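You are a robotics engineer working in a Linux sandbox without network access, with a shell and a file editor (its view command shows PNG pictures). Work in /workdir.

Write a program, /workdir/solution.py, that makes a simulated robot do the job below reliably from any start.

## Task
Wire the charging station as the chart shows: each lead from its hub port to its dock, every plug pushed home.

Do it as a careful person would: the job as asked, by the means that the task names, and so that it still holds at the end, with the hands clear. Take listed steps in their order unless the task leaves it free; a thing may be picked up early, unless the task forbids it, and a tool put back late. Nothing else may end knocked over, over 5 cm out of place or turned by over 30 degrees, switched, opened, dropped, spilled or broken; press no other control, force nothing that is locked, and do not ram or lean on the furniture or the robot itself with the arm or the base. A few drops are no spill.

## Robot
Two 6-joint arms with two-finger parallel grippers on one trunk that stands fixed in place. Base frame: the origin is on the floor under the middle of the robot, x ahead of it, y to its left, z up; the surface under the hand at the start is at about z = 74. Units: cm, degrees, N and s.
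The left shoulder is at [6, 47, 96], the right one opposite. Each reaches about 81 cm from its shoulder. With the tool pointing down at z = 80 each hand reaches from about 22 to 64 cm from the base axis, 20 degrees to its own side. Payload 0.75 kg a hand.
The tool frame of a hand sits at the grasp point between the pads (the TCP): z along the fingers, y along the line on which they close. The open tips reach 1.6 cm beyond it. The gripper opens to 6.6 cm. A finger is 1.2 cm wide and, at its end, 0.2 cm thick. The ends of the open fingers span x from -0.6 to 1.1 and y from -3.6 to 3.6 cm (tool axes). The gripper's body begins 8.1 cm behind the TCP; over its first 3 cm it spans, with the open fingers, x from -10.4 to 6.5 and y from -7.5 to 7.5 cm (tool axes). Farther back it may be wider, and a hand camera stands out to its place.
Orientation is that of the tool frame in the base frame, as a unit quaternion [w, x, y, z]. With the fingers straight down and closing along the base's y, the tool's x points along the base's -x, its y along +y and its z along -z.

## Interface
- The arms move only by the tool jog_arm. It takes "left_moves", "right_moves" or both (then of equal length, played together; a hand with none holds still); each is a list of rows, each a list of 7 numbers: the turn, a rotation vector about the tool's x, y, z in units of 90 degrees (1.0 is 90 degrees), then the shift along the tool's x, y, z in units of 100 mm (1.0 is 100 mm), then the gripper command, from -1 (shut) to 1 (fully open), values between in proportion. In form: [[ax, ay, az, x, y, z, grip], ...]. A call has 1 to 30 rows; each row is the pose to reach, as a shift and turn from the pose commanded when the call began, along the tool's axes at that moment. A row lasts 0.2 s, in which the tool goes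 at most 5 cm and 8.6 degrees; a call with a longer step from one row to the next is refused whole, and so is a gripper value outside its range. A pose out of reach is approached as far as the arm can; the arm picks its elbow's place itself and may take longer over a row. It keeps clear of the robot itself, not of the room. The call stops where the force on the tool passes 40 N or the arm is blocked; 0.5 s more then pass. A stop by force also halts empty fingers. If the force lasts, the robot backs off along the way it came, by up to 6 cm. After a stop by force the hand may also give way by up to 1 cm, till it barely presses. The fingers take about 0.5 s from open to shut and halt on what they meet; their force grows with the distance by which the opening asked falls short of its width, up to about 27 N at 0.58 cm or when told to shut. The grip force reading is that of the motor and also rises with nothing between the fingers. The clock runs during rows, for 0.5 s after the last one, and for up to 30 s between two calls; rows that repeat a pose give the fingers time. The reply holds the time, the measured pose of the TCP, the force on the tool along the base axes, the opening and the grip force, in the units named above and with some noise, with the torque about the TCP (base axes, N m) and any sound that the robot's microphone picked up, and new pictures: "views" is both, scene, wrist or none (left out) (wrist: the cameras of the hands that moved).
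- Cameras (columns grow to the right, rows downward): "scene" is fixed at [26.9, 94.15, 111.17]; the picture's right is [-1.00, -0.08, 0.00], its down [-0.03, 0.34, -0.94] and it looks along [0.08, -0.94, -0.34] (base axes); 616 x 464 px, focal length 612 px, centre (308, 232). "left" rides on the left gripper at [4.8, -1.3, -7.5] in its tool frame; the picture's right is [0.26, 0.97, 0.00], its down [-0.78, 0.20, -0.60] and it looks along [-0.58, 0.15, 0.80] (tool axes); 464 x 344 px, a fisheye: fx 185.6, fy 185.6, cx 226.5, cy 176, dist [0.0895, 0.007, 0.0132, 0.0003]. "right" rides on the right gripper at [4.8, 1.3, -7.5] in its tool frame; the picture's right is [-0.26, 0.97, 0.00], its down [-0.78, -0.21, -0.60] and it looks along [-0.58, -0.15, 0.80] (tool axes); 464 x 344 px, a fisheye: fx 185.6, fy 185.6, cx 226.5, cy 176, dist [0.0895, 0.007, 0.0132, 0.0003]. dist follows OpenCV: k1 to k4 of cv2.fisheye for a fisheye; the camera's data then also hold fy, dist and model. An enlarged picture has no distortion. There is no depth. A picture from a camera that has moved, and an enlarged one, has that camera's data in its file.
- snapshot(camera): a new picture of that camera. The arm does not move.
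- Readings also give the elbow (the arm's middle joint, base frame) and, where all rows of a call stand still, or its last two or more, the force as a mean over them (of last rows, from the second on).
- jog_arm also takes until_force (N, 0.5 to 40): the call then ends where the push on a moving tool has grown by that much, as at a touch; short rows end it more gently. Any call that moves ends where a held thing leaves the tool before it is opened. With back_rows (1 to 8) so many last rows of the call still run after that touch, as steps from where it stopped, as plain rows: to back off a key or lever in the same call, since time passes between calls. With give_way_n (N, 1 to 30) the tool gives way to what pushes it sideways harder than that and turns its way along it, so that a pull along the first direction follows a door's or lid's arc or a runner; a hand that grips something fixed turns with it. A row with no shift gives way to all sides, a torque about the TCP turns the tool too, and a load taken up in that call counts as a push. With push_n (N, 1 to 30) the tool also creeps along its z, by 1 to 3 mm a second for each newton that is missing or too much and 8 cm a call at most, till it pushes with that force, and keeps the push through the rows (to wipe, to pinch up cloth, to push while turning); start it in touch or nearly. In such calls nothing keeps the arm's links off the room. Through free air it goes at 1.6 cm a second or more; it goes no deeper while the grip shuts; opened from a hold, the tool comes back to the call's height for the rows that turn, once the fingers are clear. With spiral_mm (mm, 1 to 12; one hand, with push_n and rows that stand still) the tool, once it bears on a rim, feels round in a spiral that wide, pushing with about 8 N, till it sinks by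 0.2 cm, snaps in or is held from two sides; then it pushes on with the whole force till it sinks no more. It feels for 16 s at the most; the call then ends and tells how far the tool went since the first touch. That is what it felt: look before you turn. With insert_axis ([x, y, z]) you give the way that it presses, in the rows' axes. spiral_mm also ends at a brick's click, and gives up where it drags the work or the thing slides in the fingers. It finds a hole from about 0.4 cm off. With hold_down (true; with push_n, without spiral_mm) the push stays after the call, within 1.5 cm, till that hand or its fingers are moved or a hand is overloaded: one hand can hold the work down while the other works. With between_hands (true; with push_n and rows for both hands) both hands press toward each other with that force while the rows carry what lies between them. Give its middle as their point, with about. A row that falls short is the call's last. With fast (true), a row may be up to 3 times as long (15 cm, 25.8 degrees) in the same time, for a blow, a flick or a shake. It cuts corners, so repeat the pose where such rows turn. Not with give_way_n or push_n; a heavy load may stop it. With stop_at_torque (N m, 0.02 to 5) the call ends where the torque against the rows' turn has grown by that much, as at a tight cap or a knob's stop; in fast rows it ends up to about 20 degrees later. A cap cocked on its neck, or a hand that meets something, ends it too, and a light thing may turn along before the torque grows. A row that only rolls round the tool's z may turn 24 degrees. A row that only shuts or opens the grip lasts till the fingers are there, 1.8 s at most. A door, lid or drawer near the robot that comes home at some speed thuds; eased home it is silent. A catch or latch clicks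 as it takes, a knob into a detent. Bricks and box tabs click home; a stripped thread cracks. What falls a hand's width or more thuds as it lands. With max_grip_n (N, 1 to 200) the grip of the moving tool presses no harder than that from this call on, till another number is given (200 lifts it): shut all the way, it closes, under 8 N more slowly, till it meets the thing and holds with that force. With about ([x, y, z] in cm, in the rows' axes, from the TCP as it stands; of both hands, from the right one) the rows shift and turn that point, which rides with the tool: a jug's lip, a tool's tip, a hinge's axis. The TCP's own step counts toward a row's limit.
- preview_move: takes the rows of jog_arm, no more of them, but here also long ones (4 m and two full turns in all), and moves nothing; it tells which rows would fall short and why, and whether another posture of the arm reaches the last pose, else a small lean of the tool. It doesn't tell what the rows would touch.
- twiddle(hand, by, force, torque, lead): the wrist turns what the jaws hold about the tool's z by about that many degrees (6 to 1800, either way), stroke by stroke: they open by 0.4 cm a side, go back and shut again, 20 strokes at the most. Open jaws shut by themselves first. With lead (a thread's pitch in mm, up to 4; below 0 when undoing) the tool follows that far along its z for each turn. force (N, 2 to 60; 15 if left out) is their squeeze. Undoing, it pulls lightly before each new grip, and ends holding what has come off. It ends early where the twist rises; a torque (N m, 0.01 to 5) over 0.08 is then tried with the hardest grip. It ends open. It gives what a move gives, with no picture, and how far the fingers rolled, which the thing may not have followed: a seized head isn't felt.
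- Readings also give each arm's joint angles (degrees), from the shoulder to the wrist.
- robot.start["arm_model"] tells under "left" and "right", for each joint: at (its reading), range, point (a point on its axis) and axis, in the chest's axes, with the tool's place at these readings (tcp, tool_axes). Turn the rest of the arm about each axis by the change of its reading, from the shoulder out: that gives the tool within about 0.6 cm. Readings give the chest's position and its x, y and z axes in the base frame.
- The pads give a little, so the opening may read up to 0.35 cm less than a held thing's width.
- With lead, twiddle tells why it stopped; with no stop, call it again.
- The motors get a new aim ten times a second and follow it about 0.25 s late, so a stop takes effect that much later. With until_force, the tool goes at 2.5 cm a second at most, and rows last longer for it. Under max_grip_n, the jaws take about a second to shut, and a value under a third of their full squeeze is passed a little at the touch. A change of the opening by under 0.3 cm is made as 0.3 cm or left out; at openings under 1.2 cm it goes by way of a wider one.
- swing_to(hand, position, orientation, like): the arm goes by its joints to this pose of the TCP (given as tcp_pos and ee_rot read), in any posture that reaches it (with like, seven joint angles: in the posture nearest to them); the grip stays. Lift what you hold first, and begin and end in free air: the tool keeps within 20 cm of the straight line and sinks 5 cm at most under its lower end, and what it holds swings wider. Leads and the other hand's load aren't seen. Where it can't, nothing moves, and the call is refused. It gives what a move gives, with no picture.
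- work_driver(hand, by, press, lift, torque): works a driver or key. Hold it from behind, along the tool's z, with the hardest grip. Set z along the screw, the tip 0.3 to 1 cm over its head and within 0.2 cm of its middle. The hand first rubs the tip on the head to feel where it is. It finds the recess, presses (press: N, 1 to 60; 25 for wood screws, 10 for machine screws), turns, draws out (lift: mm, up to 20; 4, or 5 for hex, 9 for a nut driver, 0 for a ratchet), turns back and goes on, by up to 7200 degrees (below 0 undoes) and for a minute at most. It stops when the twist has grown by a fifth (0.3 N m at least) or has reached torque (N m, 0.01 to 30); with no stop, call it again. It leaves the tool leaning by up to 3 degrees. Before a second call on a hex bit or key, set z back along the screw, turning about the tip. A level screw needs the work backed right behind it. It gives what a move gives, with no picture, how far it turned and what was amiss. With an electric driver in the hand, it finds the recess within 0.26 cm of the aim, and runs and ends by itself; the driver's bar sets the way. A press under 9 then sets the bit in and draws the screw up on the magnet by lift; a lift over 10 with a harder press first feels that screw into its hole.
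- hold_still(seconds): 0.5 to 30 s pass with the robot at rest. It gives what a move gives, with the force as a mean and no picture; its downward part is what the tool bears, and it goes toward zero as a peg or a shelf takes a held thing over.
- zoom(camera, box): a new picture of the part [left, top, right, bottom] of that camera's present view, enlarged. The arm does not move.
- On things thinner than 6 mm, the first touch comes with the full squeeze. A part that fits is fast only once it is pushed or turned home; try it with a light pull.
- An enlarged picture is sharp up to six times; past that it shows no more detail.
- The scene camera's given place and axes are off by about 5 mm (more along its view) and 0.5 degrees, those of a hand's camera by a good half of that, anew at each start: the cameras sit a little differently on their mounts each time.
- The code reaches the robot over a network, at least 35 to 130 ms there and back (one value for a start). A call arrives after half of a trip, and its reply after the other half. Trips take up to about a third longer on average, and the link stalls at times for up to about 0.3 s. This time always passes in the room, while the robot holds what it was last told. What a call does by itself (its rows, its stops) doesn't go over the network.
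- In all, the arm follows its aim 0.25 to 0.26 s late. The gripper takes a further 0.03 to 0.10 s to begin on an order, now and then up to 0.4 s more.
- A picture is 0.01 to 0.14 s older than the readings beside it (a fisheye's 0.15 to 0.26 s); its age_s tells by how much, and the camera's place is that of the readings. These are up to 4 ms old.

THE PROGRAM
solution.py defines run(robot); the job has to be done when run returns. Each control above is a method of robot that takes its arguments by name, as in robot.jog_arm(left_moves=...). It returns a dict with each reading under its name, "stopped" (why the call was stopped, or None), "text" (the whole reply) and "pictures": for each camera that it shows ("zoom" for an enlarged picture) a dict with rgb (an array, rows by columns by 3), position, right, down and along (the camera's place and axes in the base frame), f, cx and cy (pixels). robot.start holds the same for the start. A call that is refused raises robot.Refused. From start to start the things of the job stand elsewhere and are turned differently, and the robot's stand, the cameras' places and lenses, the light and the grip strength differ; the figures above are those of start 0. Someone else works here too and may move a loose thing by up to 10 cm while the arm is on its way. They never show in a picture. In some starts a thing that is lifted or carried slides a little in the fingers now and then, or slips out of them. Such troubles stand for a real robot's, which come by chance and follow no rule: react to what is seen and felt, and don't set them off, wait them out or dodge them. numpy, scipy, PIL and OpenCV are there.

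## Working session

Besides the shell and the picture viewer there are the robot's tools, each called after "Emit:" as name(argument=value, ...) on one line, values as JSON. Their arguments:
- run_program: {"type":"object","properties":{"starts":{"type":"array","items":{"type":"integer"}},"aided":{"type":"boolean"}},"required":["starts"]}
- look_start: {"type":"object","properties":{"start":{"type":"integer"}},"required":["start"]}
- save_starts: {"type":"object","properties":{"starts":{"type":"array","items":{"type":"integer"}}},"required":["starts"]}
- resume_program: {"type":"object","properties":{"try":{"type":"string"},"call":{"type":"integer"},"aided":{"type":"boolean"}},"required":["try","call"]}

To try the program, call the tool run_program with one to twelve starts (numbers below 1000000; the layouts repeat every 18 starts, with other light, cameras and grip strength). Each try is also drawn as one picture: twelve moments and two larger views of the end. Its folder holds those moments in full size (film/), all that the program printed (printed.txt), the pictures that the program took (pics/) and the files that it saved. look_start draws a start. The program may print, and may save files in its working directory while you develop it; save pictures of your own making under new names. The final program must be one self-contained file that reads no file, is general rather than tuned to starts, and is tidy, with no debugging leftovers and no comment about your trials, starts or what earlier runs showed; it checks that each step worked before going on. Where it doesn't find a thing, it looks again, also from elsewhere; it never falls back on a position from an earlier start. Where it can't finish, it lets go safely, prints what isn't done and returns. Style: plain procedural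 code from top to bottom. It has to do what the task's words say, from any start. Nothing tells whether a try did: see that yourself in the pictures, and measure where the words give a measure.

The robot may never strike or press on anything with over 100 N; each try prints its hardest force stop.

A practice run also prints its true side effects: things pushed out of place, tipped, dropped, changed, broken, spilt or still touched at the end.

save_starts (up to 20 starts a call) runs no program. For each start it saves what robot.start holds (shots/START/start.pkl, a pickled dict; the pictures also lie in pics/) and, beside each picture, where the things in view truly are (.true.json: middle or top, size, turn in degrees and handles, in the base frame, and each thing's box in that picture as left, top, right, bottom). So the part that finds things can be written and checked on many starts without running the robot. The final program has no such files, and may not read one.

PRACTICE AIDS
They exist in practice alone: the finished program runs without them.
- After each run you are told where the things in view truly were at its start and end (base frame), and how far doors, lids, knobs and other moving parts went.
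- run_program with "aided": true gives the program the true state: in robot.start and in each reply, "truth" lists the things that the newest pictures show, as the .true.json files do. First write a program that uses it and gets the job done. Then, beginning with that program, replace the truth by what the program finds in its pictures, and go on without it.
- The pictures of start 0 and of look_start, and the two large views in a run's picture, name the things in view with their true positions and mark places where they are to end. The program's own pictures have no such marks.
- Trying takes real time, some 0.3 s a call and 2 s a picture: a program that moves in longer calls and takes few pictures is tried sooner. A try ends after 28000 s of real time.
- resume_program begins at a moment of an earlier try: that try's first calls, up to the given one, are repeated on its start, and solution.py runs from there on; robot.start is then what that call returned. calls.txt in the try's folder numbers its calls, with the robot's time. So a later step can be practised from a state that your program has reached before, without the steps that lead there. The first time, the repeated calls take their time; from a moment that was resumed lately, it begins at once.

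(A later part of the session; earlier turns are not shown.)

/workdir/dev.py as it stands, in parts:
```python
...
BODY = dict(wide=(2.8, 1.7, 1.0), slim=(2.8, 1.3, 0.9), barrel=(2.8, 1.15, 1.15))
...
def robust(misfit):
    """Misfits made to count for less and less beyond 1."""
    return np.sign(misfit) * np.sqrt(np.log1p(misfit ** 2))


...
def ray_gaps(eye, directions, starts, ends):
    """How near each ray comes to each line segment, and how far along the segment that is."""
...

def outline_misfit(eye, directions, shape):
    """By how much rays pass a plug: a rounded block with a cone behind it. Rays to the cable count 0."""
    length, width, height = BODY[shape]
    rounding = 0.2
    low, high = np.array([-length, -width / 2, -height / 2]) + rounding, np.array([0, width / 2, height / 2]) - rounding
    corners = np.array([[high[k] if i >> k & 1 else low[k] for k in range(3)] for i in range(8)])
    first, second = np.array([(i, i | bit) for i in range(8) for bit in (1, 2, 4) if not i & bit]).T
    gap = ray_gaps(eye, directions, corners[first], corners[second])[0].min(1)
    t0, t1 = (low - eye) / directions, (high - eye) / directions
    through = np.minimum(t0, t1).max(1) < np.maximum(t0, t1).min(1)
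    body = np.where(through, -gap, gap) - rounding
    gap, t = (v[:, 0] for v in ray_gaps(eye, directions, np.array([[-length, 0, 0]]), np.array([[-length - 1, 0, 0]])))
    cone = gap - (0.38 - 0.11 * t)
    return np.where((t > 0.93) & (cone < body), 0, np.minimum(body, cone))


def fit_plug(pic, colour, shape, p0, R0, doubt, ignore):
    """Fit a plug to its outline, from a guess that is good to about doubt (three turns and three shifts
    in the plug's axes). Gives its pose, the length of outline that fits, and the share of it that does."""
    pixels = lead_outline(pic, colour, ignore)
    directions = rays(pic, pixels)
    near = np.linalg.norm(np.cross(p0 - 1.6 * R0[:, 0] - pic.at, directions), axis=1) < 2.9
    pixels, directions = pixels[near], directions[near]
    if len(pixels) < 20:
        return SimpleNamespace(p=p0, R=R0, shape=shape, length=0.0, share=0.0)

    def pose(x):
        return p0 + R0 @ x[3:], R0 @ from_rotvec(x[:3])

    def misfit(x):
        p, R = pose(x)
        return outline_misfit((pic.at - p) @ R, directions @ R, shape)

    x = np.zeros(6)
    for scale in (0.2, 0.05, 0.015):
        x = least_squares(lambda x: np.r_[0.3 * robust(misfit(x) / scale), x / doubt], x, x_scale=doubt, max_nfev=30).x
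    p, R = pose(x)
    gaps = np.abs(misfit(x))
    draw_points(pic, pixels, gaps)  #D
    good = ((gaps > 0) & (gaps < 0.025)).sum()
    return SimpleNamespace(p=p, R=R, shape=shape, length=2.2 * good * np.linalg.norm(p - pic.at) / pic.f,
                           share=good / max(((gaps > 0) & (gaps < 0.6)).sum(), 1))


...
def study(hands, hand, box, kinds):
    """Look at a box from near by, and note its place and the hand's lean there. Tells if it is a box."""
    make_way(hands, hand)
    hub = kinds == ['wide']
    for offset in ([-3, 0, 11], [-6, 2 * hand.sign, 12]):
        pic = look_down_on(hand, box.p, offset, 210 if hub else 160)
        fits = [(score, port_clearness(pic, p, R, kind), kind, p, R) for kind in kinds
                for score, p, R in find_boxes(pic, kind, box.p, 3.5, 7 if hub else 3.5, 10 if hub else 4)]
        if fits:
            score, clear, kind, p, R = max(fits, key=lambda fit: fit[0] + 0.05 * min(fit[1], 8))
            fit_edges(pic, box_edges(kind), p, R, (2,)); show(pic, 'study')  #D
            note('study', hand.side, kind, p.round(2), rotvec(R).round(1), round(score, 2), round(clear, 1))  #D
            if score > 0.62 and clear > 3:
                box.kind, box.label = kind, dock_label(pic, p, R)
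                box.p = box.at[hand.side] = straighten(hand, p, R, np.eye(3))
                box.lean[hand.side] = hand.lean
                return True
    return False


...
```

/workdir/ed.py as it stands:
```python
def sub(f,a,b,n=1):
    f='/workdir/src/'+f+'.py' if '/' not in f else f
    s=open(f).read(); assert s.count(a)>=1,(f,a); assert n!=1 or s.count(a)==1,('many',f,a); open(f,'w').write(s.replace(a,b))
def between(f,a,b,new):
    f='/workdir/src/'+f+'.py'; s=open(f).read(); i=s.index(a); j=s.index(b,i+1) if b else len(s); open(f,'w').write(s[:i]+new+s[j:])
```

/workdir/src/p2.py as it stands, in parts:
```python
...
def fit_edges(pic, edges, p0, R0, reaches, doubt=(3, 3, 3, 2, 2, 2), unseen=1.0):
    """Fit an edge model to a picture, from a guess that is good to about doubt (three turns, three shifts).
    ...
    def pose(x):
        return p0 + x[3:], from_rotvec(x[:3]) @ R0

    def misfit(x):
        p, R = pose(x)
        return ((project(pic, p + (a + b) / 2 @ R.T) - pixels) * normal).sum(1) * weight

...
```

```bash
cd /workdir && sed -n 1,290p src/p5.py
```

```text
# ---------------------------------------------------------------- where a plug can be taken

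def lying_at(plug):
    return np.r_[plug.p[:2], TABLE + 0.5], turn('z', heading_of(plug.R))


def direct_route(job, p, R):
    """A hand and pitch that can take a plug from this pose to its port, if there are any."""
    routes = []
    for hand in job.hands:
        def room(pitch):
            grip = grip_for(job.kind, pitch)
            return min(room_at(hand, p, R, grip), room_at(hand, job.port[hand.side], job.axes, grip, job.lean[hand.side]) + 1)

        pitch, spare = best_pitch(room)
        if spare > 2:
            routes.append(SimpleNamespace(hand=hand, pitch=pitch, place=None, merit=min(spare, 6) - job.lever[hand.side] / 4))
    return max(routes, key=lambda route: route.merit, default=None)


def table_route(hands, job, p, R, places):
    """A hand and pitch that can take a plug from this pose to one of these (cost, place) on the table."""
    routes = []
    for hand, pitch in product(hands, range(-25, 50, 10)):
        grip = grip_for(job.kind, pitch)
        spare = room_at(hand, p, R, grip)
        for cost, place in sorted(places, key=lambda choice: choice[0]) if spare > 0 else []:
            if room_at(hand, place, job.axes, grip) > 3:
                merit = min(spare, 6) - 10 * cost - 0.04 * abs(pitch - 25)
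                routes.append(SimpleNamespace(hand=hand, pitch=pitch, place=place, merit=merit))
                break
    return max(routes, key=lambda route: route.merit, default=None)


def clutter(pic, p, R, along, across, colours):
    """The share of a level patch, given round a plug's pose, that is covered by these leads."""
    a, b = (v.reshape(1, -1, 1) for v in np.meshgrid(along, across))
    return sample(np.any([pic.lead[colour] for colour in colours], 0), project(pic, p + a * R[:, 0] + b * R[:, 1])).mean()


def rate_places(views, job, places, start):
    """What it costs to lay a plug at each place: other leads there, its lead's other plug, and the way."""
    others, rated = [colour for colour in HUE if colour != job.colour], []
    for place in places:
        if not job.mate.home or np.linalg.norm(place - job.mate.p) < 32:
            pic = min(views, key=lambda pic: np.linalg.norm(pic.at - place))
            cost = (8 * clutter(pic, place, job.axes, np.arange(-5, 2, 0.25), np.arange(-3, 3.1, 0.25), others)
                    + 3 * clutter(pic, place, job.axes, np.arange(-8, 3, 0.25), np.arange(-5, 5.1, 0.25), others)
                    + sum(np.exp(-(np.linalg.norm(spot.p - place) / 6) ** 2) for spot in job.spots
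                          if np.linalg.norm(spot.p - start) > 4))
            rated.append((cost + 0.01 * np.linalg.norm(place - start), place))
    return rated


def table_places(jobs):
    """Places on the table in front of the row, up to a little beyond its ends."""
    ports = np.array([job.p for job in jobs])
    return [np.array([ports[:, 0].mean() - back, y, TABLE + 0.5]) for back in (6, 9, 12)
            for y in np.arange(ports[:, 1].min() - 15, ports[:, 1].max() + 16, 2.5)]


def in_loop(job, p, margin):
    """Whether the job's lead, once it is in both its ports, would lie on or round this place."""
    low, high = sorted([job.p[1], job.mate.p[1]])
    return low - margin < p[1] < high + margin and p[0] > job.p[0] - 20 - margin


def route_to_port(hands, jobs, views, job, plug):
    """Straight to the port if one hand can do that, or else to a place from where one can."""
    route = direct_route(job, *lying_at(plug))
    if route is None or plug.on_edge:
        if job.relay_places is None:
            job.relay_places = [place for place in table_places(jobs) if abs(place[1] - job.p[1]) < 32
                                and all(direct_route(job, place + [1, side, 0], job.axes) for side in (-2, 2))]
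        route = table_route(hands, job, *lying_at(plug), rate_places(views, job, job.relay_places, plug.p))
    return route


def route_aside(hands, jobs, views, job, plug):
    """To a place outside the loops of the leads that are still to be laid."""
    others = [other for other in jobs if other.colour != job.colour and not other.home]
    places = [(cost + sum(in_loop(other, place, 7.5) for other in others), place)
              for cost, place in rate_places(views, job, table_places(jobs), plug.p)]
    return table_route(hands, job, *lying_at(plug), places)


# ---------------------------------------------------------------- finding plugs

def note_plugs(jobs, views):
    """Give each job what looks like the loose plugs of its lead, the likeliest for its own first."""
    for lead in zip(jobs[::2], jobs[1::2]):
        seated = [job.p - [1.4, 0, 0] for job in lead if job.home]
        spots = []
        for pic in views if len(seated) < 2 else []:
            low, high = (lead[0].p[0] - 30, pic.at[1] - 38), (lead[0].p[0] + 8, pic.at[1] + 38)
            spots += [spot for spot in spot_plugs(pic, lead[0], low, high, TABLE + 0.5)
                      if all(np.linalg.norm(np.cross(unit(spot.middle - pic.at), p - pic.at)) > 3 for p in seated)]
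        spots = distinct(spots, 3.5)
        for job in lead:
            job.spots = sorted(spots, key=lambda spot: spot.match[job.mate.kind] - spot.match[job.kind] - 2 * min(spot.score, 0.68))
        if spots: note('spots', lead[0].colour, [(g.middle[:2].round().tolist(), round(heading_of(g.R)), [round(float(v), 2) for v in g.match.values()]) for g in lead[0].spots])  #D
    for pic in views: show(pic, 'leads')  #D


def identify(pic, wanted, near, radius):
    """The plug of a wanted job that lies within radius of near; its outline tells which it is."""
    job, doubt = wanted[0], np.array([6, 8, 15, 1, 1, 0.8])
    found = []
    for spot in spot_plugs(pic, job, near - radius, near + radius, near[2])[:3]:
        fits = []
        for end, on_edge in product((job, job.mate), (False, True)):
            shape = end.kind + ' on edge' * on_edge
            if shape in BODY and not (on_edge and max(fit.share for fit in fits) > 0.8):
                fits.append(fit_plug(pic, job.colour, shape, spot.p, spot.R, doubt, pic.finger[1] | pic.finger[-1]))
                fits[-1].job, fits[-1].on_edge = end, on_edge
        note('   fits', round(float(spot.score), 2), [(f.shape, round(f.length, 1), round(f.share, 2)) for f in fits], [(f.p.round(2), rotvec(f.R).round()) for f in fits if f.length == max(g.length for g in fits)][0])  #D
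        best = max(fits, key=lambda fit: fit.length - 1.5 * fit.on_edge)
        if best.length > 3.5 and any(best.job is end for end in wanted):
            found.append(best)
    return min(found, key=lambda plug: np.linalg.norm(middle_of(plug) - near) - 0.5 * plug.length, default=None)


def middle_of(plug):
    return plug.p - 1.4 * plug.R[:, 0]


def examine(hands, wanted, spot, router):
    """Look at a spot from near by. If a wanted plug lies there, gives it, as seen by the hand
    that is to take it, and its route."""
    plug, looker = SimpleNamespace(p=spot.p, R=spot.R, job=wanted[0], on_edge=False), None
    for _ in range(3):
        route = router(plug.job, plug) if plug else None
        if route is None:
            break
        if route.hand is looker:
            return plug, route
        looker = route.hand
        make_way(hands, looker)
        rise(looker, TABLE + 8)
        looker.opening, looker.lean = FULL_GAP, looker.usual_lean
        p, R = lying_at(plug)
        go(looker, *tool_for(p + 8 * UP, R, grip_for(plug.job.kind, route.pitch)), rest=2)
        pic = close_view(looker, p - 1.4 * R[:, 0], 190)
        plug = identify(pic, wanted, p - 1.4 * R[:, 0], 6)
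        show(pic, 'plug')  #D
    return None


def find_plug(hands, jobs, job, router):
    """Examine the spots that may be the job's plug; if none is, look over the table from other places."""
    middle = np.mean([other.p for other in jobs], 0)
    for back, y, pitch in ((None, 0, 0), (10, 0, 0), (8, 42, 10), (8, -42, 10), (18, 20, -10), (18, -20, -10), (4, 15, 25), (4, -15, 25)):
        if back:
            hand = nearer(hands, middle[1] + y)
            make_way(hands, hand)
            rise(hand, TABLE + 9)
            go(hand, [middle[0] - back, middle[1] + y, TABLE + 20], tool_axes(pitch), rest=2)
            note_plugs(jobs, [wide_view(hand)])
        for spot in job.spots[:2]:
            found = examine(hands, [job], spot, router)
            if found:
                return found
    raise Setback('the plug was not found within reach')


# ---------------------------------------------------------------- picking up and putting down

def choose_hold(pic, plug, backs):
    """How far behind its front to take a plug, and how much room to leave on its left and right,
    so that the fingers stay clear of other leads."""
    _, width, height = BODY[plug.shape]
    level, others = turn('z', heading_of(plug.R)), [colour for colour in HUE if colour != plug.job.colour]
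    floor, top = plug.p - (height / 2 - 0.25) * UP, plug.p + (height / 2 + 0.25) * UP

    def crowding(choice):
        back, left, right = choice
        along = np.linspace(-0.9, 0.8, 9) - back
        lanes = sum(clutter(pic, floor, level, along, side * np.arange(width / 2 + 0.1, width / 2 + room + 0.45, 0.1), others) * (room + 0.35)
                    for side, room in ((1, left), (-1, right)))
        over = clutter(pic, top, level, along, np.linspace(-0.5, 0.5, 7) * width, others)
        return lanes + over + 0.03 * abs(back - 1.7) - 0.02 * (left + right)

    choice = min(product(backs, (0.25, 0.45, 0.8), (0.25, 0.45, 0.8)), key=crowding)
    note('   grip', choice, round(crowding(choice), 2))  #D
    return choice


def take_hold(hand, plug, pitch, backs=(1.1, 1.4, 1.7, 2.0, 2.3)):
    """Lower the fingers round a plug and shut them. Gives the plug's pose in the tool frame."""
    hand.opening = BODY[plug.shape][1] + 2.2
    for _ in range(3):
        p, R = tool_for(plug.p, turn('z', heading_of(plug.R)), grip_for(plug.shape, pitch))
        go(hand, p + 2.8 * UP, R, step=2.5, rest=2)
        pic = close_view(hand, middle_of(plug), 130)
        guess, plug = plug, identify(pic, [plug.job], middle_of(plug), 4)
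        show(pic, 'near')  #D
        if plug is None:
            raise Setback('the plug is no longer where it was seen')
        if np.linalg.norm(plug.p - guess.p) < 1.2 and angle_between(plug.R, guess.R) < 15:
            break
    back, left, right = choose_hold(pic, plug, backs)
    level = turn('z', heading_of(plug.R))
    grip = grip_for(plug.shape, pitch, back)
    p, R = tool_for(plug.p + (left - right) / 2 * level[:, 1], level, grip)
    hand.opening = BODY[plug.shape][1] + left + right
    go(hand, p + 1.6 * UP, R, step=0.5)
    go(hand, p + 0.7 * UP, R, step=1)
    go(hand, p, R, step=0.4)
    note('   down', (hand.pos - p).round(2), hand.force)  #D
    if hand.pos[2] > p[2] + 0.2:
        relax(hand)
    set_fingers(hand, 0)
    check_hold(hand)
    tilt = np.degrees(np.arcsin(-plug.R[2, 0]))
    return plug, (grip[0], grip[1] @ turn('y', tilt))


def check_hold(hand):
    if hand.squeeze < 8 or hand.gap < 0.3:
        raise Setback('the plug is not in the fingers')


def pitch_of(grip):
    return np.degrees(np.arctan2(grip[1][2, 0], -grip[1][0, 0]))


def measure_grip(hand, job, grip, pic):
    """Where the plug sits in the fingers. The pads fix its side position and two of its turns."""
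    R = true_axes(hand)
    fits = []
    for slide, tilt in ((0, 0), (0.5, 0), (-0.5, 0), (0, 15), (0, -15)):
        if all(fit.share < 0.6 for fit in fits):
            axes = R @ tool_axes(pitch_of(grip) + tilt).T
            fits.append(fit_plug(pic, job.colour, job.kind, hand.pos + R @ (grip[0] * [1, 0, 1]) + slide * axes[:, 0], axes,
                                 np.array([0.7, 5, 0.7, 0.4, 0.04, 0.25]), pic.finger[-hand.sign]))
    plug = max(fits, key=lambda fit: fit.length)
    grip = R.T @ (plug.p - hand.pos), R.T @ plug.R
    note('   held', grip[0].round(2), Rotation.from_matrix(tool_axes(0) @ grip[1]).as_euler('ZYX', degrees=True).round(1), round(plug.length, 1), round(plug.share, 2), hand.gap, hand.squeeze, len(fits))  #D
    return grip if plug.length > 2.5 else None


def pick(hand, plug, pitch):
    """Take a plug off the table. Gives the plug as last seen, its grip, and whether that is fit for plugging in."""
    plug, grip = take_hold(hand, plug, pitch)
    if hand.gap > BODY[plug.shape][1] + 0.15:
        raise Setback('more than the plug is in the fingers')
    go(hand, hand.pos + 5 * UP - 1.0 * turn('z', heading_of(plug.R))[:, 0], true_axes(hand), step=2, rest=2)
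    check_hold(hand)
    if plug.on_edge or hand.gap < BODY[plug.shape][1] - 0.28:
        return plug, grip, False
    pic = close_view(hand, hand.pos + true_axes(hand) @ (grip[0] - 1.6 * grip[1][:, 0]), 100)
    measured = measure_grip(hand, plug.job, grip, pic)
    show(pic, 'held')  #D
    return plug, measured or grip, measured is not None and abs(pitch_of(measured) - pitch) < 15


def put_down(hand, job, grip, place):
    """Lay the held plug on the table. One that is held by its flat sides is tipped over as it is let go."""
    axes, height = job.axes, 0.0
    if hand.gap < BODY[job.kind][1] - 0.28:
        ways = [job.axes @ turn('x', roll) for roll in (40, -40)[::1 if job.tries % 2 else -1]]
        axes, height = max(ways, key=lambda R: min(room_at(hand, place, R, grip), 3)), 0.7
    go(hand, *tool_for(place + 5 * UP, job.axes, grip), step=3)
    go(hand, *tool_for(place + 2 * UP, axes, grip), step=1.5)
    go(hand, *tool_for(place + height * UP, axes, grip), step=0.7)
    note('   put', place.round(1), (hand.pos - tool_for(place, axes, grip)[0]).round(2), hand.force)  #D
    let_go(hand)


def let_go(hand):
    relax(hand)
    set_fingers(hand, min(hand.gap + 1.3, FULL_GAP))
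    go(hand, hand.pos + [-1, 0, 6], true_axes(hand), step=1.5)


# ---------------------------------------------------------------- plugging in

def sight_port(hand, job, grip, radius):
    """Measure the port and the held plug in one picture. Gives the grip, and the line of sight to the port."""
    check_hold(hand)
    port = job.port[hand.side]
    held = hand.pos + true_axes(hand) @ (grip[0] - 3 * grip[1][:, 0])
    eye = hand.pos + true_axes(hand) @ hand.camera_at
    pic = close_view(hand, eye + unit(port + UP - eye) + unit(held - eye), 140)
    grip = measure_grip(hand, job, grip, pic)
    spot, clear = find_port(pic, port, job.axes, job.kind, radius)
    fits = [fit_edges(pic, job.edges, start, job.axes, (8, 5, 3, 2), doubt=[0.6] * 3 + [0.5] * 3, unseen=0.05) for start in (spot, port)]
    p, R, score = max(fits, key=lambda fit: fit[2])
    fit_edges(pic, job.edges, p, R, (2,), doubt=[.001] * 6); show(pic, 'port', port=port, grip=grip, axes=job.axes)  #D
    note('   port', (p - port).round(2), rotvec(R @ job.axes.T).round(1), [round(f[2], 2) for f in fits], round(clear, 1), (spot - p).round(2))  #D
```

```bash
cd /workdir && sed -n 290,530p src/p5.py; cat src/debug.py build.py ed.py off.py u13.py m.py mm.py
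```

```text
    note('   port', (p - port).round(2), rotvec(R @ job.axes.T).round(1), [round(f[2], 2) for f in fits], round(clear, 1), (spot - p).round(2))  #D
    if grip is None:
        raise Setback('the plug sits askew in the fingers')
    if score > 0.4:
        job.port[hand.side] = straighten(hand, p, R, job.axes)
    return grip, unit(p - pic.at)


def depth_in(hand, job, grip):
    """How far the held plug's tip is beyond the face of its box."""
    return job.axes[:, 0] @ (hand.pos + true_axes(hand) @ grip[0] - job.port[hand.side]) + TIP[job.kind] - FACE


def drive_home(hand, job, grip):
    """Push along the port with rising force until the plug snaps in, or proves to stand on the face.
    What the waist cannot give is made up for by pushing outward from the shoulder."""
    axes, depths = true_axes(hand), []
    reach = job.port[hand.side] - hand.shoulder
    hand.snapped = False
    for force in (3, 6, 9, 12, 15, 18, 20, 22, 24, 26, 28, 30, 32):
        outward = np.sign(reach[1]) * max(force * abs(reach[1]) - WAIST_TORQUE, 0) / reach[0]
        press(hand, hand.pos + 0.1 * job.axes[:, 0], axes, job.axes @ [force, outward, 0])
        depths.append(depth_in(hand, job, grip))
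        note('      f', force, round(depths[-1], 2), standoff(hand, job, grip)[1:].round(2), hand.force, hand.gap)  #D
        stalled = len(depths) > 2 and depths[-1] < depths[-3] + 0.05
        if hand.snapped or stalled and depths[-1] < 0.28 or depths[-1] > TIP[job.kind] + 0.6:
            break
    return depths[-1]


def plug_in(hand, job, grip):
    """Line the held plug up with its port and push it in; after a miss, look again and aim anew.
    Tells whether it snapped home."""
    def tool_at(gap, y=0.0, z=0.0):
        return tool_for(job.port[hand.side] + job.axes @ [FACE - TIP[job.kind] - gap, y, z], job.axes, grip)

    aside, bias = -hand.sign, np.zeros(3)
    hand.lean = job.lean[hand.side]
    go(hand, *tool_at(5.5, 0.8 * aside, 3.0), step=3)
    go(hand, *tool_at(3.4, 0.7 * aside, 0.5), step=1.5, rest=2)
    grip, _ = sight_port(hand, job, grip, 1.8)
    for nudge in np.array([(0, 0), (0, 0), (0, 1), (0, -1), (1, 0), (-1, 0), (0, 2), (0, -2)]) * 0.13:
        go(hand, *tool_at(2.0, 0.4 * aside, 0.05), step=1, rest=2)
        grip, sight = sight_port(hand, job, grip, 0.6)
        y, z = bias[1:] + nudge
        job.user = hand
        for gap in (1.2, 0.7, 0.35, 0.12, -0.1):
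            go(hand, *tool_at(gap - bias[0], y, z), step=1)
            note('      at', gap, round(depth_in(hand, job, grip), 2), standoff(hand, job, grip)[1:].round(2))  #D
        depth = drive_home(hand, job, grip)
        note('   RESULT', job.colour, job.kind, hand.side, 'snap' if hand.snapped else 'stuck' if depth > 0.28 else 'miss', round(depth, 2))  #D
        if hand.snapped or depth > 0.28:
            return hand.snapped
        bias = job.axes.T @ sight / (job.axes[:, 0] @ sight) * np.clip(depth, -0.3, 0.3)
        relax(hand)
        go(hand, *tool_at(1.0, y, z), step=0.7)
        go(hand, *tool_at(3.0, 0.7 * aside, 0.4), step=1.5)
    raise Setback('the plug did not find its port')


def inspect(hands, job):
    """Look at a port from above. Gives the plug in it, if there is one, with how far it stands out."""
    hand = job.user
    make_way(hands, hand)
    rise(hand, TABLE + 8)
    hand.lean, hand.opening = job.lean[hand.side], FULL_GAP
    port = job.port[hand.side]
    pic = look_down_on(hand, port - [2.5, 0, 0], [1, 0, 6.5], 170)
    return seated_plug(pic, job, port)


def seated_plug(pic, job, port):
    plug = identify(pic, [job], port - [1.4, 0, 0], 2.5)
    show(pic, 'inspect', port=port, axes=job.axes)  #D
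    if plug is None or abs(plug.p[1] - port[1]) > 1.5 or abs(plug.p[2] - port[2]) > 0.9 or angle_between(plug.R, job.axes) > 15:
        return None
    p, R, score = max((fit_edges(pic, job.edges, plug.p + [out, 0, 0], job.axes, (8, 5, 3, 2), (1.5, 1.5, 1.5, 0.3, 0.05, 0.03), 0.05)
                       for out in (-0.1, 0.25, 0.6)), key=lambda fit: fit[2])
    fit_edges(pic, job.edges, p, R, (2,), doubt=[.001] * 6)  #D
    sight, off = R.T @ unit(plug.p - pic.at), R.T @ (plug.p - p)
    plug.out = FACE - (off[0] - sight[0] * off[2] / sight[2])
    note('   inspect', job.colour, job.kind, (p - port).round(2), round(score, 2), off.round(2), 'out', round(plug.out, 2)); show(pic, 'inspect', port=port, axes=job.axes)  #D
    return plug if score > 0.4 and plug.out < TIP[job.kind] + 0.2 else None


def push_again(hand, plug):
    """Take a plug that stands out of its port by its neck, and push it home."""
    job = plug.job
    pitch, _ = best_pitch(lambda pitch: room_at(hand, plug.p, job.axes, grip_for(job.kind, pitch)))
    _, grip = take_hold(hand, plug, pitch, backs=(2.0,) if job.tries % 2 else (3.5,))
    drive_home(hand, job, grip)
    job.home = hand.snapped or plug.out < 0.15
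    let_go(hand)


# ---------------------------------------------------------------- the job

def survey(hands):
    for hand in hands:
        for spot in ([30, 33 * hand.sign, TABLE + 24], [34, 42 * hand.sign, TABLE + 20]):
            go(hand, spot, tool_axes(-8), rest=2)
            if calibrate_camera(hand):
                break
    hub = find_hub(hands)
    for hand in hands:
        hand.perch = np.array([hub.p[0] - 10, hub.p[1] + 29 * hand.sign, TABLE + 31])
    for hand in hands:
        if hand.side not in hub.at and abs(hub.p[1] - hand.shoulder[1]) < 55:
            study(hands, hand, hub, ['wide'])
    docks = find_docks(hands, hub)
    for hand in hands:
        leans = [rotvec(box.lean[hand.side]) for box in [hub] + docks if hand.side in box.lean]
        hand.usual_lean = from_rotvec(np.mean(leans or [np.zeros(3)], 0))
        note('leans', hand.side, np.round(leans, 1).tolist())  #D
    return plan_jobs(hands, hub, docks, read_chart(hands, hub, docks))


def in_the_way(jobs, job, checked):
    """Loose plugs of other leads over which the job's lead would be laid, the farthest from the hub first."""
    spots = [(other, spot) for other in jobs if other.colour != job.colour and not other.home and other.tries < MOST_TRIES
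             for spot in other.spots[:1] if spot.score > 0.6 and in_loop(job, spot.middle, 4.5)
             and all(colour != other.colour or np.linalg.norm(spot.p - p) > 2.5 for colour, p in checked)]
    middle = np.mean([other.p[1] for other in jobs])
    return sorted(spots, key=lambda item: -abs(item[1].p[1] - middle))


def next_job(jobs, checked):
    """Finish a lead that is begun; else begin the one that has the least way to go and the least in its way."""
    def way(job):
        return 0 if job.home else np.linalg.norm(job.spots[0].p - job.p) if job.spots else 70

    def effort(job):
        lead = way(job) + way(job.mate) + 15 * len(in_the_way(jobs, job, checked)) - 500 * job.mate.home
        return lead + 0.01 * (way(job) + 25 * (job.kind == 'wide'))

    return min((job for job in jobs if not job.home and job.tries < MOST_TRIES), key=effort, default=None)


def work_on(hands, jobs, views, job, checked):
    """One step toward getting the job's plug home: clear its way, bring it nearer, or plug it in."""
    if job.user:
        plug = inspect(hands, job)
        if plug is None:
            job.user = None
        else:
            push_again(job.user, plug)
        return

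    for other, spot in in_the_way(jobs, job, checked):
        found = examine(hands, [end for end in (other, other.mate) if not end.home], spot, partial(route_aside, hands, jobs, views))
        if found and in_loop(job, middle_of(found[0]), 5.5):
            plug, route = found
            note('aside', plug.job.colour, plug.shape, route.hand.side, route.pitch, plug.p.round(1), round(heading_of(plug.R)), '->', route.place.round(1))  #D
            plug, grip, _ = pick(route.hand, plug, route.pitch)
            put_down(route.hand, plug.job, grip, route.place)
            return
        checked.append((other.colour, spot.p))

    plug, route = find_plug(hands, jobs, job, partial(route_to_port, hands, jobs, views))
    note('route', route.hand.side, route.pitch, plug.shape, plug.p.round(1), round(heading_of(plug.R)), '->', route.place)  #D
    plug, grip, sound = pick(route.hand, plug, route.pitch)
    if sound and route.place is None:
        job.home = plug_in(route.hand, job, grip)
        let_go(route.hand)
    else:
        place = np.array([min(plug.p[0], job.p[0] - 6), plug.p[1], TABLE + 0.5])
        put_down(route.hand, job, grip, place if route.place is None else route.place)


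def recover(hands):
    """After a setback: lower whatever is held to the table, let go and lift the hands clear."""
    for hand in hands:
        for attempt in range(3):
            try:
                if hand.opening == 0:
                    at_row = hand.pos[0] > hand.perch[0] + 5.5
                    if hand.squeeze > 8 and hand.pos[2] > TABLE + 2.5 and not at_row and attempt == 0:
                        go(hand, np.r_[hand.pos[:2], TABLE + 2.2], true_axes(hand), step=1)
                    let_go(hand)
                park(hand)
                break
            except (Setback, hand.robot.Refused) as trouble:
                print('While clearing the', hand.side, 'hand:', trouble)


def connect_all(hands, jobs):
    checked = []
    while not all(job.home or job.tries >= MOST_TRIES for job in jobs):
        job = next_job(jobs, checked)
        try:
            make_way(hands, None)
            views = [wide_view(hand) for hand in hands]
            note_plugs(jobs, views)
            job = next_job(jobs, checked)
            note('JOB', job.name, job.tries, clock())  #D
            work_on(hands, jobs, views, job, checked)
        except (Setback, hands[0].robot.Refused) as trouble:
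            print(f'{job.name}: {trouble}')
            note('SETBACK', trouble)  #D
            recover(hands)
        job.tries += 1


def check_all(hands, jobs):
    """Look at every plug that went home; one that has come out again is open once more."""
    for job in sorted((job for job in jobs if job.home), key=lambda job: job.p[1]):
        try:
            plug = inspect(hands, job)
            job.home = plug is not None and plug.out < 0.3
        except (Setback, hands[0].robot.Refused) as trouble:
            print(f'{job.name}: {trouble}')
            recover(hands)
    return all(job.home for job in jobs)


def run(robot):
    hands = [new_hand(robot, side) for side in ('left', 'right')]
    jobs = None
    for _ in range(3):
        try:
            jobs = jobs or survey(hands)
        except (Setback, robot.Refused) as trouble:
            print('Survey:', trouble)
            recover(hands)
    if jobs is None:
        print('Not done: no lead is connected, as the station could not be made out.')
        save_log()  #D
        return

    for _ in range(3):
        connect_all(hands, jobs)
        if check_all(hands, jobs):
            break
    recover(hands)
    missing = [job.name for job in jobs if not job.home]
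    print('Not done: ' + '; '.join(missing) if missing else 'All plugs are home.')
    note('END', missing, clock()); save_log()  #D
import pickle as _pickle
_LOG = dict(pics=[], n=0)
DRAW = False
_TXT = open('notes.txt', 'w') if __name__ != 'dev' else None
np.set_printoptions(suppress=True, linewidth=200, legacy='1.25')
def note(*a): print(*a, file=_TXT, flush=True)
def trace(hand, reply):
    _LOG['t'] = reply['t']; hand.force = np.array(reply[hand.side + '_contact_force'])
    extra = [s[:140] for s in reply['text'].split('chest axes')[-1].split('\n')[1:] if s.strip() and 'so far' not in s]
    if extra: note('   >>', reply['t'], extra)
def keep(hand, shot, pic):
    pic.n = _LOG['n']; _LOG['n'] += 1
    pic.state = dict(side=hand.side, pos=hand.pos, read=hand.read, gap=hand.gap, lean=hand.lean.copy(), mount=hand.mount.copy())
    _LOG['pics'].append(pic.state)
def draw_edges(pic, edges, p, R, pixels, found):
    im = pic.raw[..., ::-1].astype(np.uint8).copy()
    for e in edges:
        a, b = project(pic, p + e[:6].reshape(2, 3) @ R.T).clip(-3000, 3000)
        cv2.line(im, tuple((a * 16).round().astype(int)), tuple((b * 16).round().astype(int)), (0, 255, 0), 1, cv2.LINE_AA, 4)
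    for m, g in zip(pixels, found): cv2.circle(im, tuple(m.clip(-3000, 3000).round().astype(int)), 2, (255, 0, 0) if g > .3 else (0, 0, 255), -1)
    pic.drawn = im
def draw_points(pic, pixels, misfit):
    im = getattr(pic, 'drawn', pic.raw[..., ::-1].astype(np.uint8)).copy()
    for q, e in zip(pixels, misfit): cv2.circle(im, tuple(int(round(a)) for a in q), 1, (0, 0, 0) if e == 0 else (255, 255, 0) if abs(e) < 0.02 else (255, 0, 255), -1)
    pic.drawn = im
import time as _time
_T0 = _time.time()
def clock():
    save_log()
    if _LOG['t'] > LIMIT: raise SystemExit
    return f"t={_LOG['t']} real={_time.time() - _T0:.0f} cpu={_time.process_time():.0f}"
LIMIT = 1300
def standoff(hand, job, grip): return job.axes.T @ (hand.pos + true_axes(hand) @ grip[0] - job.port[hand.side])
def show(pic, tag, **more):
    pic.state.update(more)
    if _TXT is None: return
    note('   [pic', pic.n, tag + ']') if tag in ('plug', 'near', 'port', 'inspect') else None
    cv2.imwrite(f'd{pic.n:03d}_{tag}.jpg', getattr(pic, 'drawn', pic.raw[..., ::-1].astype(np.uint8)))
def save_log(**more):
    _LOG.update(more); _pickle.dump(_LOG, open('log.pkl', 'wb'))
# python3 build.py [final] : src/p*.py -> solution.py (with debug hooks unless final); dev.py always has the hooks
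import sys, glob
text = ''.join(open(f).read() for f in sorted(glob.glob('/workdir/src/p?.py')))
dev = text + '\n' + open('/workdir/src/debug.py').read()
open('/workdir/dev.py', 'w').write(dev)
if 'final' in sys.argv:
    dev = ''.join(l for l in text.splitlines(True) if not l.rstrip().endswith('#D'))
for extra in sys.argv[1:]:
    if extra.endswith('.py'): dev += open(extra).read()
open('/workdir/solution.py', 'w').write(dev)
def sub(f,a,b,n=1):
    f='/workdir/src/'+f+'.py' if '/' not in f else f
    s=open(f).read(); assert s.count(a)>=1,(f,a); assert n!=1 or s.count(a)==1,('many',f,a); open(f,'w').write(s.replace(a,b))
def between(f,a,b,new):
    f='/workdir/src/'+f+'.py'; s=open(f).read(); i=s.index(a); j=s.index(b,i+1) if b else len(s); open(f,'w').write(s[:i]+new+s[j:])
from dev import *
import pickle, glob, json, time, re
from mont import mont
class Fake:
    def __init__(s, start): s.start = start
def L(s): return pickle.load(open(glob.glob(f'runs/0[01][09]_start{s}/log.pkl')[0],'rb'))
def hand_for(s, side):
    r = Fake(pickle.load(open(f'shots/{s % 18}/start.pkl','rb'))); return new_hand(r, side)
def use(hand, reply, reading=None):
    hand.robot.zoom = lambda **k: reply; take_reading(hand, reading or reply)
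    return develop(hand, reply['pictures'].get('zoom') or reply['pictures'][hand.side])
import dev as _dev
from functools import lru_cache
@lru_cache(None)
def LOG(run): return pickle.load(open(f'runs/{run}/log.pkl','rb')), [f for f in sorted(glob.glob(f'runs/{run}/pics/*.json'), key=lambda f:int(f.split('/')[-1].split('_')[0])) if not f.split('/')[-1].startswith('000')]
def P(run, n):
    log, files = LOG(run); st = log['pics'][n]; f = files[n]
    hand = hand_for(int(run.split('start')[1]), st['side'])
    for k in ('pos','read','gap','lean','mount'): setattr(hand, k, st[k])
    shot = {k: (np.array(v) if isinstance(v, list) and k != 'dist' else v) for k, v in json.load(open(f)).items()}
    shot['rgb'] = cv2.imread(f[:-4] + 'png')[..., ::-1].copy()
    pic = develop(hand, shot); pic.n = n; pic.extra = st
    return hand, pic
def tags(run, tag): return [int(f.split('/')[-1][1:4]) for f in sorted(glob.glob(f'runs/{run}/d*_{tag}.jpg'))]
def bgr(pic, text=None):
    r = getattr(pic, 'drawn', pic.raw[..., ::-1].astype(np.uint8)); im = np.zeros((464,464,3),np.uint8); im[:r.shape[0],:r.shape[1]] = r
    cv2.putText(im, text or str(pic.n), (4,456), 0, .6, (255,0,255), 2); return im
from off import *
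from u12 import JJ
run='022_start0'
import re
for n,c,w,near in [(86,'red',0,(38.5,45,74.5)),(87,'red',0,(38.5,45,74)),(91,'red',0,(38,45,74)),(95,'red',0,(37.5,45,74)),(124,'yellow',0,(34,-31,74.6)),(129,'yellow',0,(35,3.9,74.5)),(130,'yellow',0,(35.8,3.7,74.4)),(156,'yellow',0,(36.5,5.8,73.6)),(159,'orange',1,(45,10,74.5)),(160,'orange',1,(45,10,74.5)),(167,'orange',1,(45,5,74.5)),(171,'orange',1,(45,5,74.5))]:
    hand,pic=P(run,n); print(n); t=time.time(); r=identify(pic,[JJ(c,w)],np.array(near,float),5)
for n,c,w,ac,port in [(20,'green',1,6,(49.1,11,76.1)),(21,'green',1,6,(49.1,11,76.1)),(46,'green',0,0,(49.4,40,76.3)),(47,'green',0,0,(49.4,40,76.3)),(66,'red',1,2,(49.2,7,76.1)),(67,'red',1,2,(49.2,7,76.1)),(107,'yellow',1,-2,(49.2,3,76.1)),(108,'yellow',1,-2,(49.2,3,76.1)),(173,'orange',1,-6,(49.3,-1,76.1)),(182,'orange',0,0,(50,-30,76.4)),(183,'orange',0,0,(50.5,-29.5,76.6))]:
    hand,pic=P(run,n); job=JJ(c,w,ac); port=np.array(port,float)
    spot, clear = find_port(pic, port, job.axes, job.kind, 1.8)
    fits = [fit_edges(pic, job.edges, start, job.axes, (8, 5, 3, 2), doubt=[0.6] * 3 + [0.5] * 3, unseen=0.05) for start in (spot, port)]
    print(n,round(clear,1),[(f[0].round(2),rotvec(f[1]@job.axes.T).round(1),round(f[2],2)) for f in fits])
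# python3 m.py run_glob pattern [cols width first count]
import sys,glob,cv2,numpy as np
from mont import mont
a=sys.argv; fs=sorted(f for pat in a[2].split(',') for f in glob.glob(f'runs/{a[1]}/d*{pat}*.jpg')); cols=int(a[3]) if len(a)>3 else 4; w=int(a[4]) if len(a)>4 else 400
first=int(a[5]) if len(a)>5 else 0; n=int(a[6]) if len(a)>6 else 12
ims=[]
for f in fs[first:first+n]:
    r=cv2.imread(f); im=np.zeros((464,464,3),np.uint8); im[:r.shape[0],:r.shape[1]]=r
    cv2.putText(im,f.split('start')[1][:-4],(4,456),0,.6,(255,0,255),2); ims.append(im)
print(len(fs)); mont(ims,'v/a.png',cols,w)
import sys,glob,cv2,numpy as np
from mont import mont
a=sys.argv; run=a[1]; cols=int(a[2]); w=int(a[3]); ims=[]
for n in a[4:]:
    for f in sorted(glob.glob(f'runs/{run}/d{int(n):03d}_*.jpg')):
        r=cv2.imread(f); im=np.zeros((464,464,3),np.uint8); im[:r.shape[0],:r.shape[1]]=r
        cv2.putText(im,f.split('start')[1][:-4],(4,456),0,.6,(255,0,255),2); ims.append(im)
mont(ims,'v/a.png',cols,w)
```

```bash
cd /workdir && python3 - <<'E'
from ed import *
between('p3','def outline_misfit','def fit_plug','''def outline_misfit(eye, directions, shape):
    """By how much rays pass a plug, a rounded block with a cone behind it, and which of them go to its cable."""
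    length, width, height = BODY[shape]
    rounding = 0.2
    low, high = np.array([-length, -width / 2, -height / 2]) + rounding, np.array([0, width / 2, height / 2]) - rounding
    corners = np.array([[high[k] if i >> k & 1 else low[k] for k in range(3)] for i in range(8)])
    first, second = np.array([(i, i | bit) for i in range(8) for bit in (1, 2, 4) if not i & bit]).T
    gap = ray_gaps(eye, directions, corners[first], corners[second])[0].min(1)
    t0, t1 = (low - eye) / directions, (high - eye) / directions
    through = np.minimum(t0, t1).max(1) < np.maximum(t0, t1).min(1)
    body = np.where(through, -gap, gap) - rounding
    gap, t = (v[:, 0] for v in ray_gaps(eye, directions, np.array([[-length, 0, 0]]), np.array([[-length - 1, 0, 0]])))
    cone = gap - (0.38 - 0.11 * t)
    return np.minimum(body, cone), (t > 0.93) & (cone < body)


''')
between('p3','    def misfit(x):','    draw_points','''    def misfit(x, used):
        p, R = pose(x)
        return outline_misfit((pic.at - p) @ R, directions[used] @ R, shape)

    x, every = np.zeros(6), slice(None)
    for scale in (0.2, 0.08, 0.04, 0.015):
        gaps, cable = misfit(x, every)
        used = ~cable & (gaps < 0.2 + 2.5 * scale)
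        x = least_squares(lambda x: np.r_[0.3 * robust(misfit(x, used)[0] / scale), x / doubt], x, x_scale=doubt, max_nfev=20).x
    p, R = pose(x)
    gaps, cable = misfit(x, every)
    gaps = np.where(cable, np.inf, np.abs(gaps))
''')
sub('p3','''    good = ((gaps > 0) & (gaps < 0.025)).sum()
''','''    good = (gaps < 0.025).sum()
''')
sub('p3','share=good / max(((gaps > 0) & (gaps < 0.6)).sum(), 1))','share=good / max((gaps < 0.6).sum(), 1))')
sub('debug',"(0, 0, 0) if e == 0 else","(0, 0, 0) if e > 50 else")
E
python3 build.py && cat u12.py && time python3 u13.py
```

```text
from off import *
run='022_start0'
KIND=dict(red='barrel',yellow='barrel',green='slim',orange='slim')
def JJ(c,wide,across=0):
    a=SimpleNamespace(colour=c,kind='wide'); b=SimpleNamespace(colour=c,kind=KIND[c]); a.mate,b.mate=b,a
    j=a if wide else b; j.axes=turn('z',.7); j.edges=box_edges(j.kind)-np.r_[0,across,0,0,across,0,0,0,0,0]; return j
if __name__=='__main__':
  ims=[]
  for n,c,w,ac,port in [(22,'green',1,6,(49.4,11,76.2)),(31,'green',1,6,(49.4,11,76.2)),(40,'green',1,6,(49.4,11,76.2)),(48,'green',0,0,(49.4,40,76.3)),(57,'green',0,0,(49.4,40,76.3)),(58,'green',0,0,(49.4,40,76.3)),(60,'green',0,0,(49.4,40,76.3)),(83,'red',1,2,(49.4,7,76.2)),(118,'yellow',1,-2,(49.4,3,76.2)),(185,'orange',0,0,(50,-30,76.4))]:
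    hand,pic=P(run,n); print(n); t=time.time()
    r=seated_plug(pic,JJ(c,w,ac),np.array(port,float)); print('  ->',r and r.out, round(time.time()-t,1)); ims.append(bgr(pic))
  mont(ims,'v/a.png',5,320)
86
   fits 0.86 [('barrel', 10.6, 1.0), ('wide', 3.5, 0.33)] (array([38.81, 45.94, 74.07]), array([ 3.,  3., 76.]))
87
   fits 0.76 [('barrel', 7.7, 0.73), ('wide', 5.0, 0.45), ('wide on edge', 5.3, 0.51)] (array([39.14, 46.1 , 74.33]), array([ 1.,  2., 77.]))
91
   fits 0.74 [('barrel', 7.7, 0.72), ('wide', 4.8, 0.43), ('wide on edge', 5.2, 0.5)] (array([38.57, 46.27, 74.32]), array([ 1.,  2., 78.]))
95
   fits 0.73 [('barrel', 7.5, 0.69), ('wide', 3.4, 0.32), ('wide on edge', 5.4, 0.53)] (array([37.84, 46.39, 74.32]), array([ 1.,  2., 79.]))
124
   fits 0.86 [('barrel', 9.7, 1.0), ('wide', 4.0, 0.4)] (array([ 33.95, -31.93,  75.04]), array([  2.,  -4., -76.]))
129
   fits 0.78 [('barrel', 14.7, 0.94), ('wide', 6.0, 0.38)] (array([37.34,  4.03, 74.83]), array([-3.,  2.,  9.]))
130
   fits 0.91 [('barrel', 7.8, 1.0), ('wide', 4.0, 0.46)] (array([37.66,  5.71, 74.27]), array([ 1.,  2., 11.]))
156
   fits 0.89 [('barrel', 8.3, 1.0), ('wide', 4.1, 0.43)] (array([37.72,  5.77, 74.21]), array([ 1.,  1., 11.]))
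159
   fits 0.64 [('wide', 9.0, 1.0), ('slim', 4.3, 0.49)] (array([46.96, 10.86, 74.36]), array([  0.,   2., -25.]))
160
   fits 0.73 [('wide', 8.7, 1.0), ('slim', 5.0, 0.73)] (array([47.15, 10.97, 74.48]), array([ -0.,   1., -25.]))
167
   fits 0.66 [('wide', 7.8, 1.0), ('slim', 5.7, 0.91)] (array([46.24,  9.72, 74.56]), array([  1.,   5., -28.]))
171
   fits 0.69 [('wide', 7.5, 1.0), ('slim', 4.6, 0.77)] (array([46.21, 10.24, 74.5 ]), array([  1.,   6., -28.]))
20 16.9 [(array([49.69, 12.19, 76.14]), array([ 0.6, -0.7,  0.5]), 0.73), (array([49.97, 10.7 , 75.9 ]), array([ 0.9,  0.4, -0.8]), 0.42)]
21 15.8 [(array([49.72, 12.21, 76.14]), array([ 0.5, -0.2,  0.3]), 0.8), (array([49.59, 11.08, 76.  ]), array([ 0.3, -0.2, -0. ]), 0.41)]
46 15.0 [(array([49.45, 39.99, 76.5 ]), array([ 0.5, -0.1, -0.2]), 0.92), (array([49.84, 40.07, 76.25]), array([ 0.5,  2.4, -0.3]), 0.84)]
47 15.3 [(array([49.42, 39.98, 76.49]), array([0. , 0.1, 0.3]), 0.85), (array([49.59, 40.02, 76.37]), array([-0.2,  1.7,  0.1]), 0.86)]
66 17.9 [(array([49.38,  7.23, 76.35]), array([-0.6, -0.5, -0.1]), 0.83), (array([49.55,  7.26, 76.1 ]), array([-0.5,  1.1,  0.3]), 0.36)]
67 15.9 [(array([49.46,  7.23, 76.34]), array([-0.3, -0.3,  0.2]), 0.75), (array([49.59,  7.25, 76.12]), array([-0.5,  1.2,  0.5]), 0.54)]
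107 12.8 [(array([49.7 ,  3.99, 76.  ]), array([ 0.6, -0.2,  0.2]), 0.79), (array([49.05,  3.16, 76.14]), array([ 0.6,  0.2, -0.2]), 0.49)]
108 9.4 [(array([49.69,  4.  , 76.02]), array([0.5, 0. , 0.2]), 0.8), (array([49.12,  3.04, 76.13]), array([ 0.6,  0.1, -0.4]), 0.45)]
173 1.5 [(array([49.48,  0.2 , 76.83]), array([-0.1,  0.1,  0.1]), 0.37), (array([49.4 , -1.04, 76.03]), array([ 0.3, -0.6, -0.1]), 0.32)]
182 22.0 [(array([ 50.77, -28.9 ,  77.16]), array([ 0.8, -0.1, -0.2]), 0.91), (array([ 50.11, -30.15,  76.41]), array([ 0.6, -0. , -0.1]), 0.36)]
183 19.7 [(array([ 51.01, -29.01,  76.99]), array([-0.1, -1. ,  0.4]), 0.56), (array([ 50.51, -29.43,  76.46]), array([-0.1, -0.4, -0.1]), 0.42)]
real	0m9.129s
user	0m9.151s
sys	0m0.140s
```

```bash
cd /workdir && python3 - <<'E'
from ed import *
between('p5','    fits = [fit_edges(pic, job.edges, start','    fit_edges(pic, job.edges, p, R, (2,), doubt=[.001]','''    p, R, score = fit_edges(pic, job.edges, spot if clear > 4 else port, job.axes, (8, 5, 3, 2), [0.6] * 3 + [0.5] * 3, 0.05)
''')
sub('p5','[round(f[2], 2) for f in fits], round(clear, 1)','round(score, 2), round(clear, 1)')
sub('p5','''    if score > 0.4:
        job.port''','''    if score > 0.5:
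        job.port''')
E
python3 build.py && python3 -c "import solution" ; rm -f notes.txt
```

```text
(no output)
```

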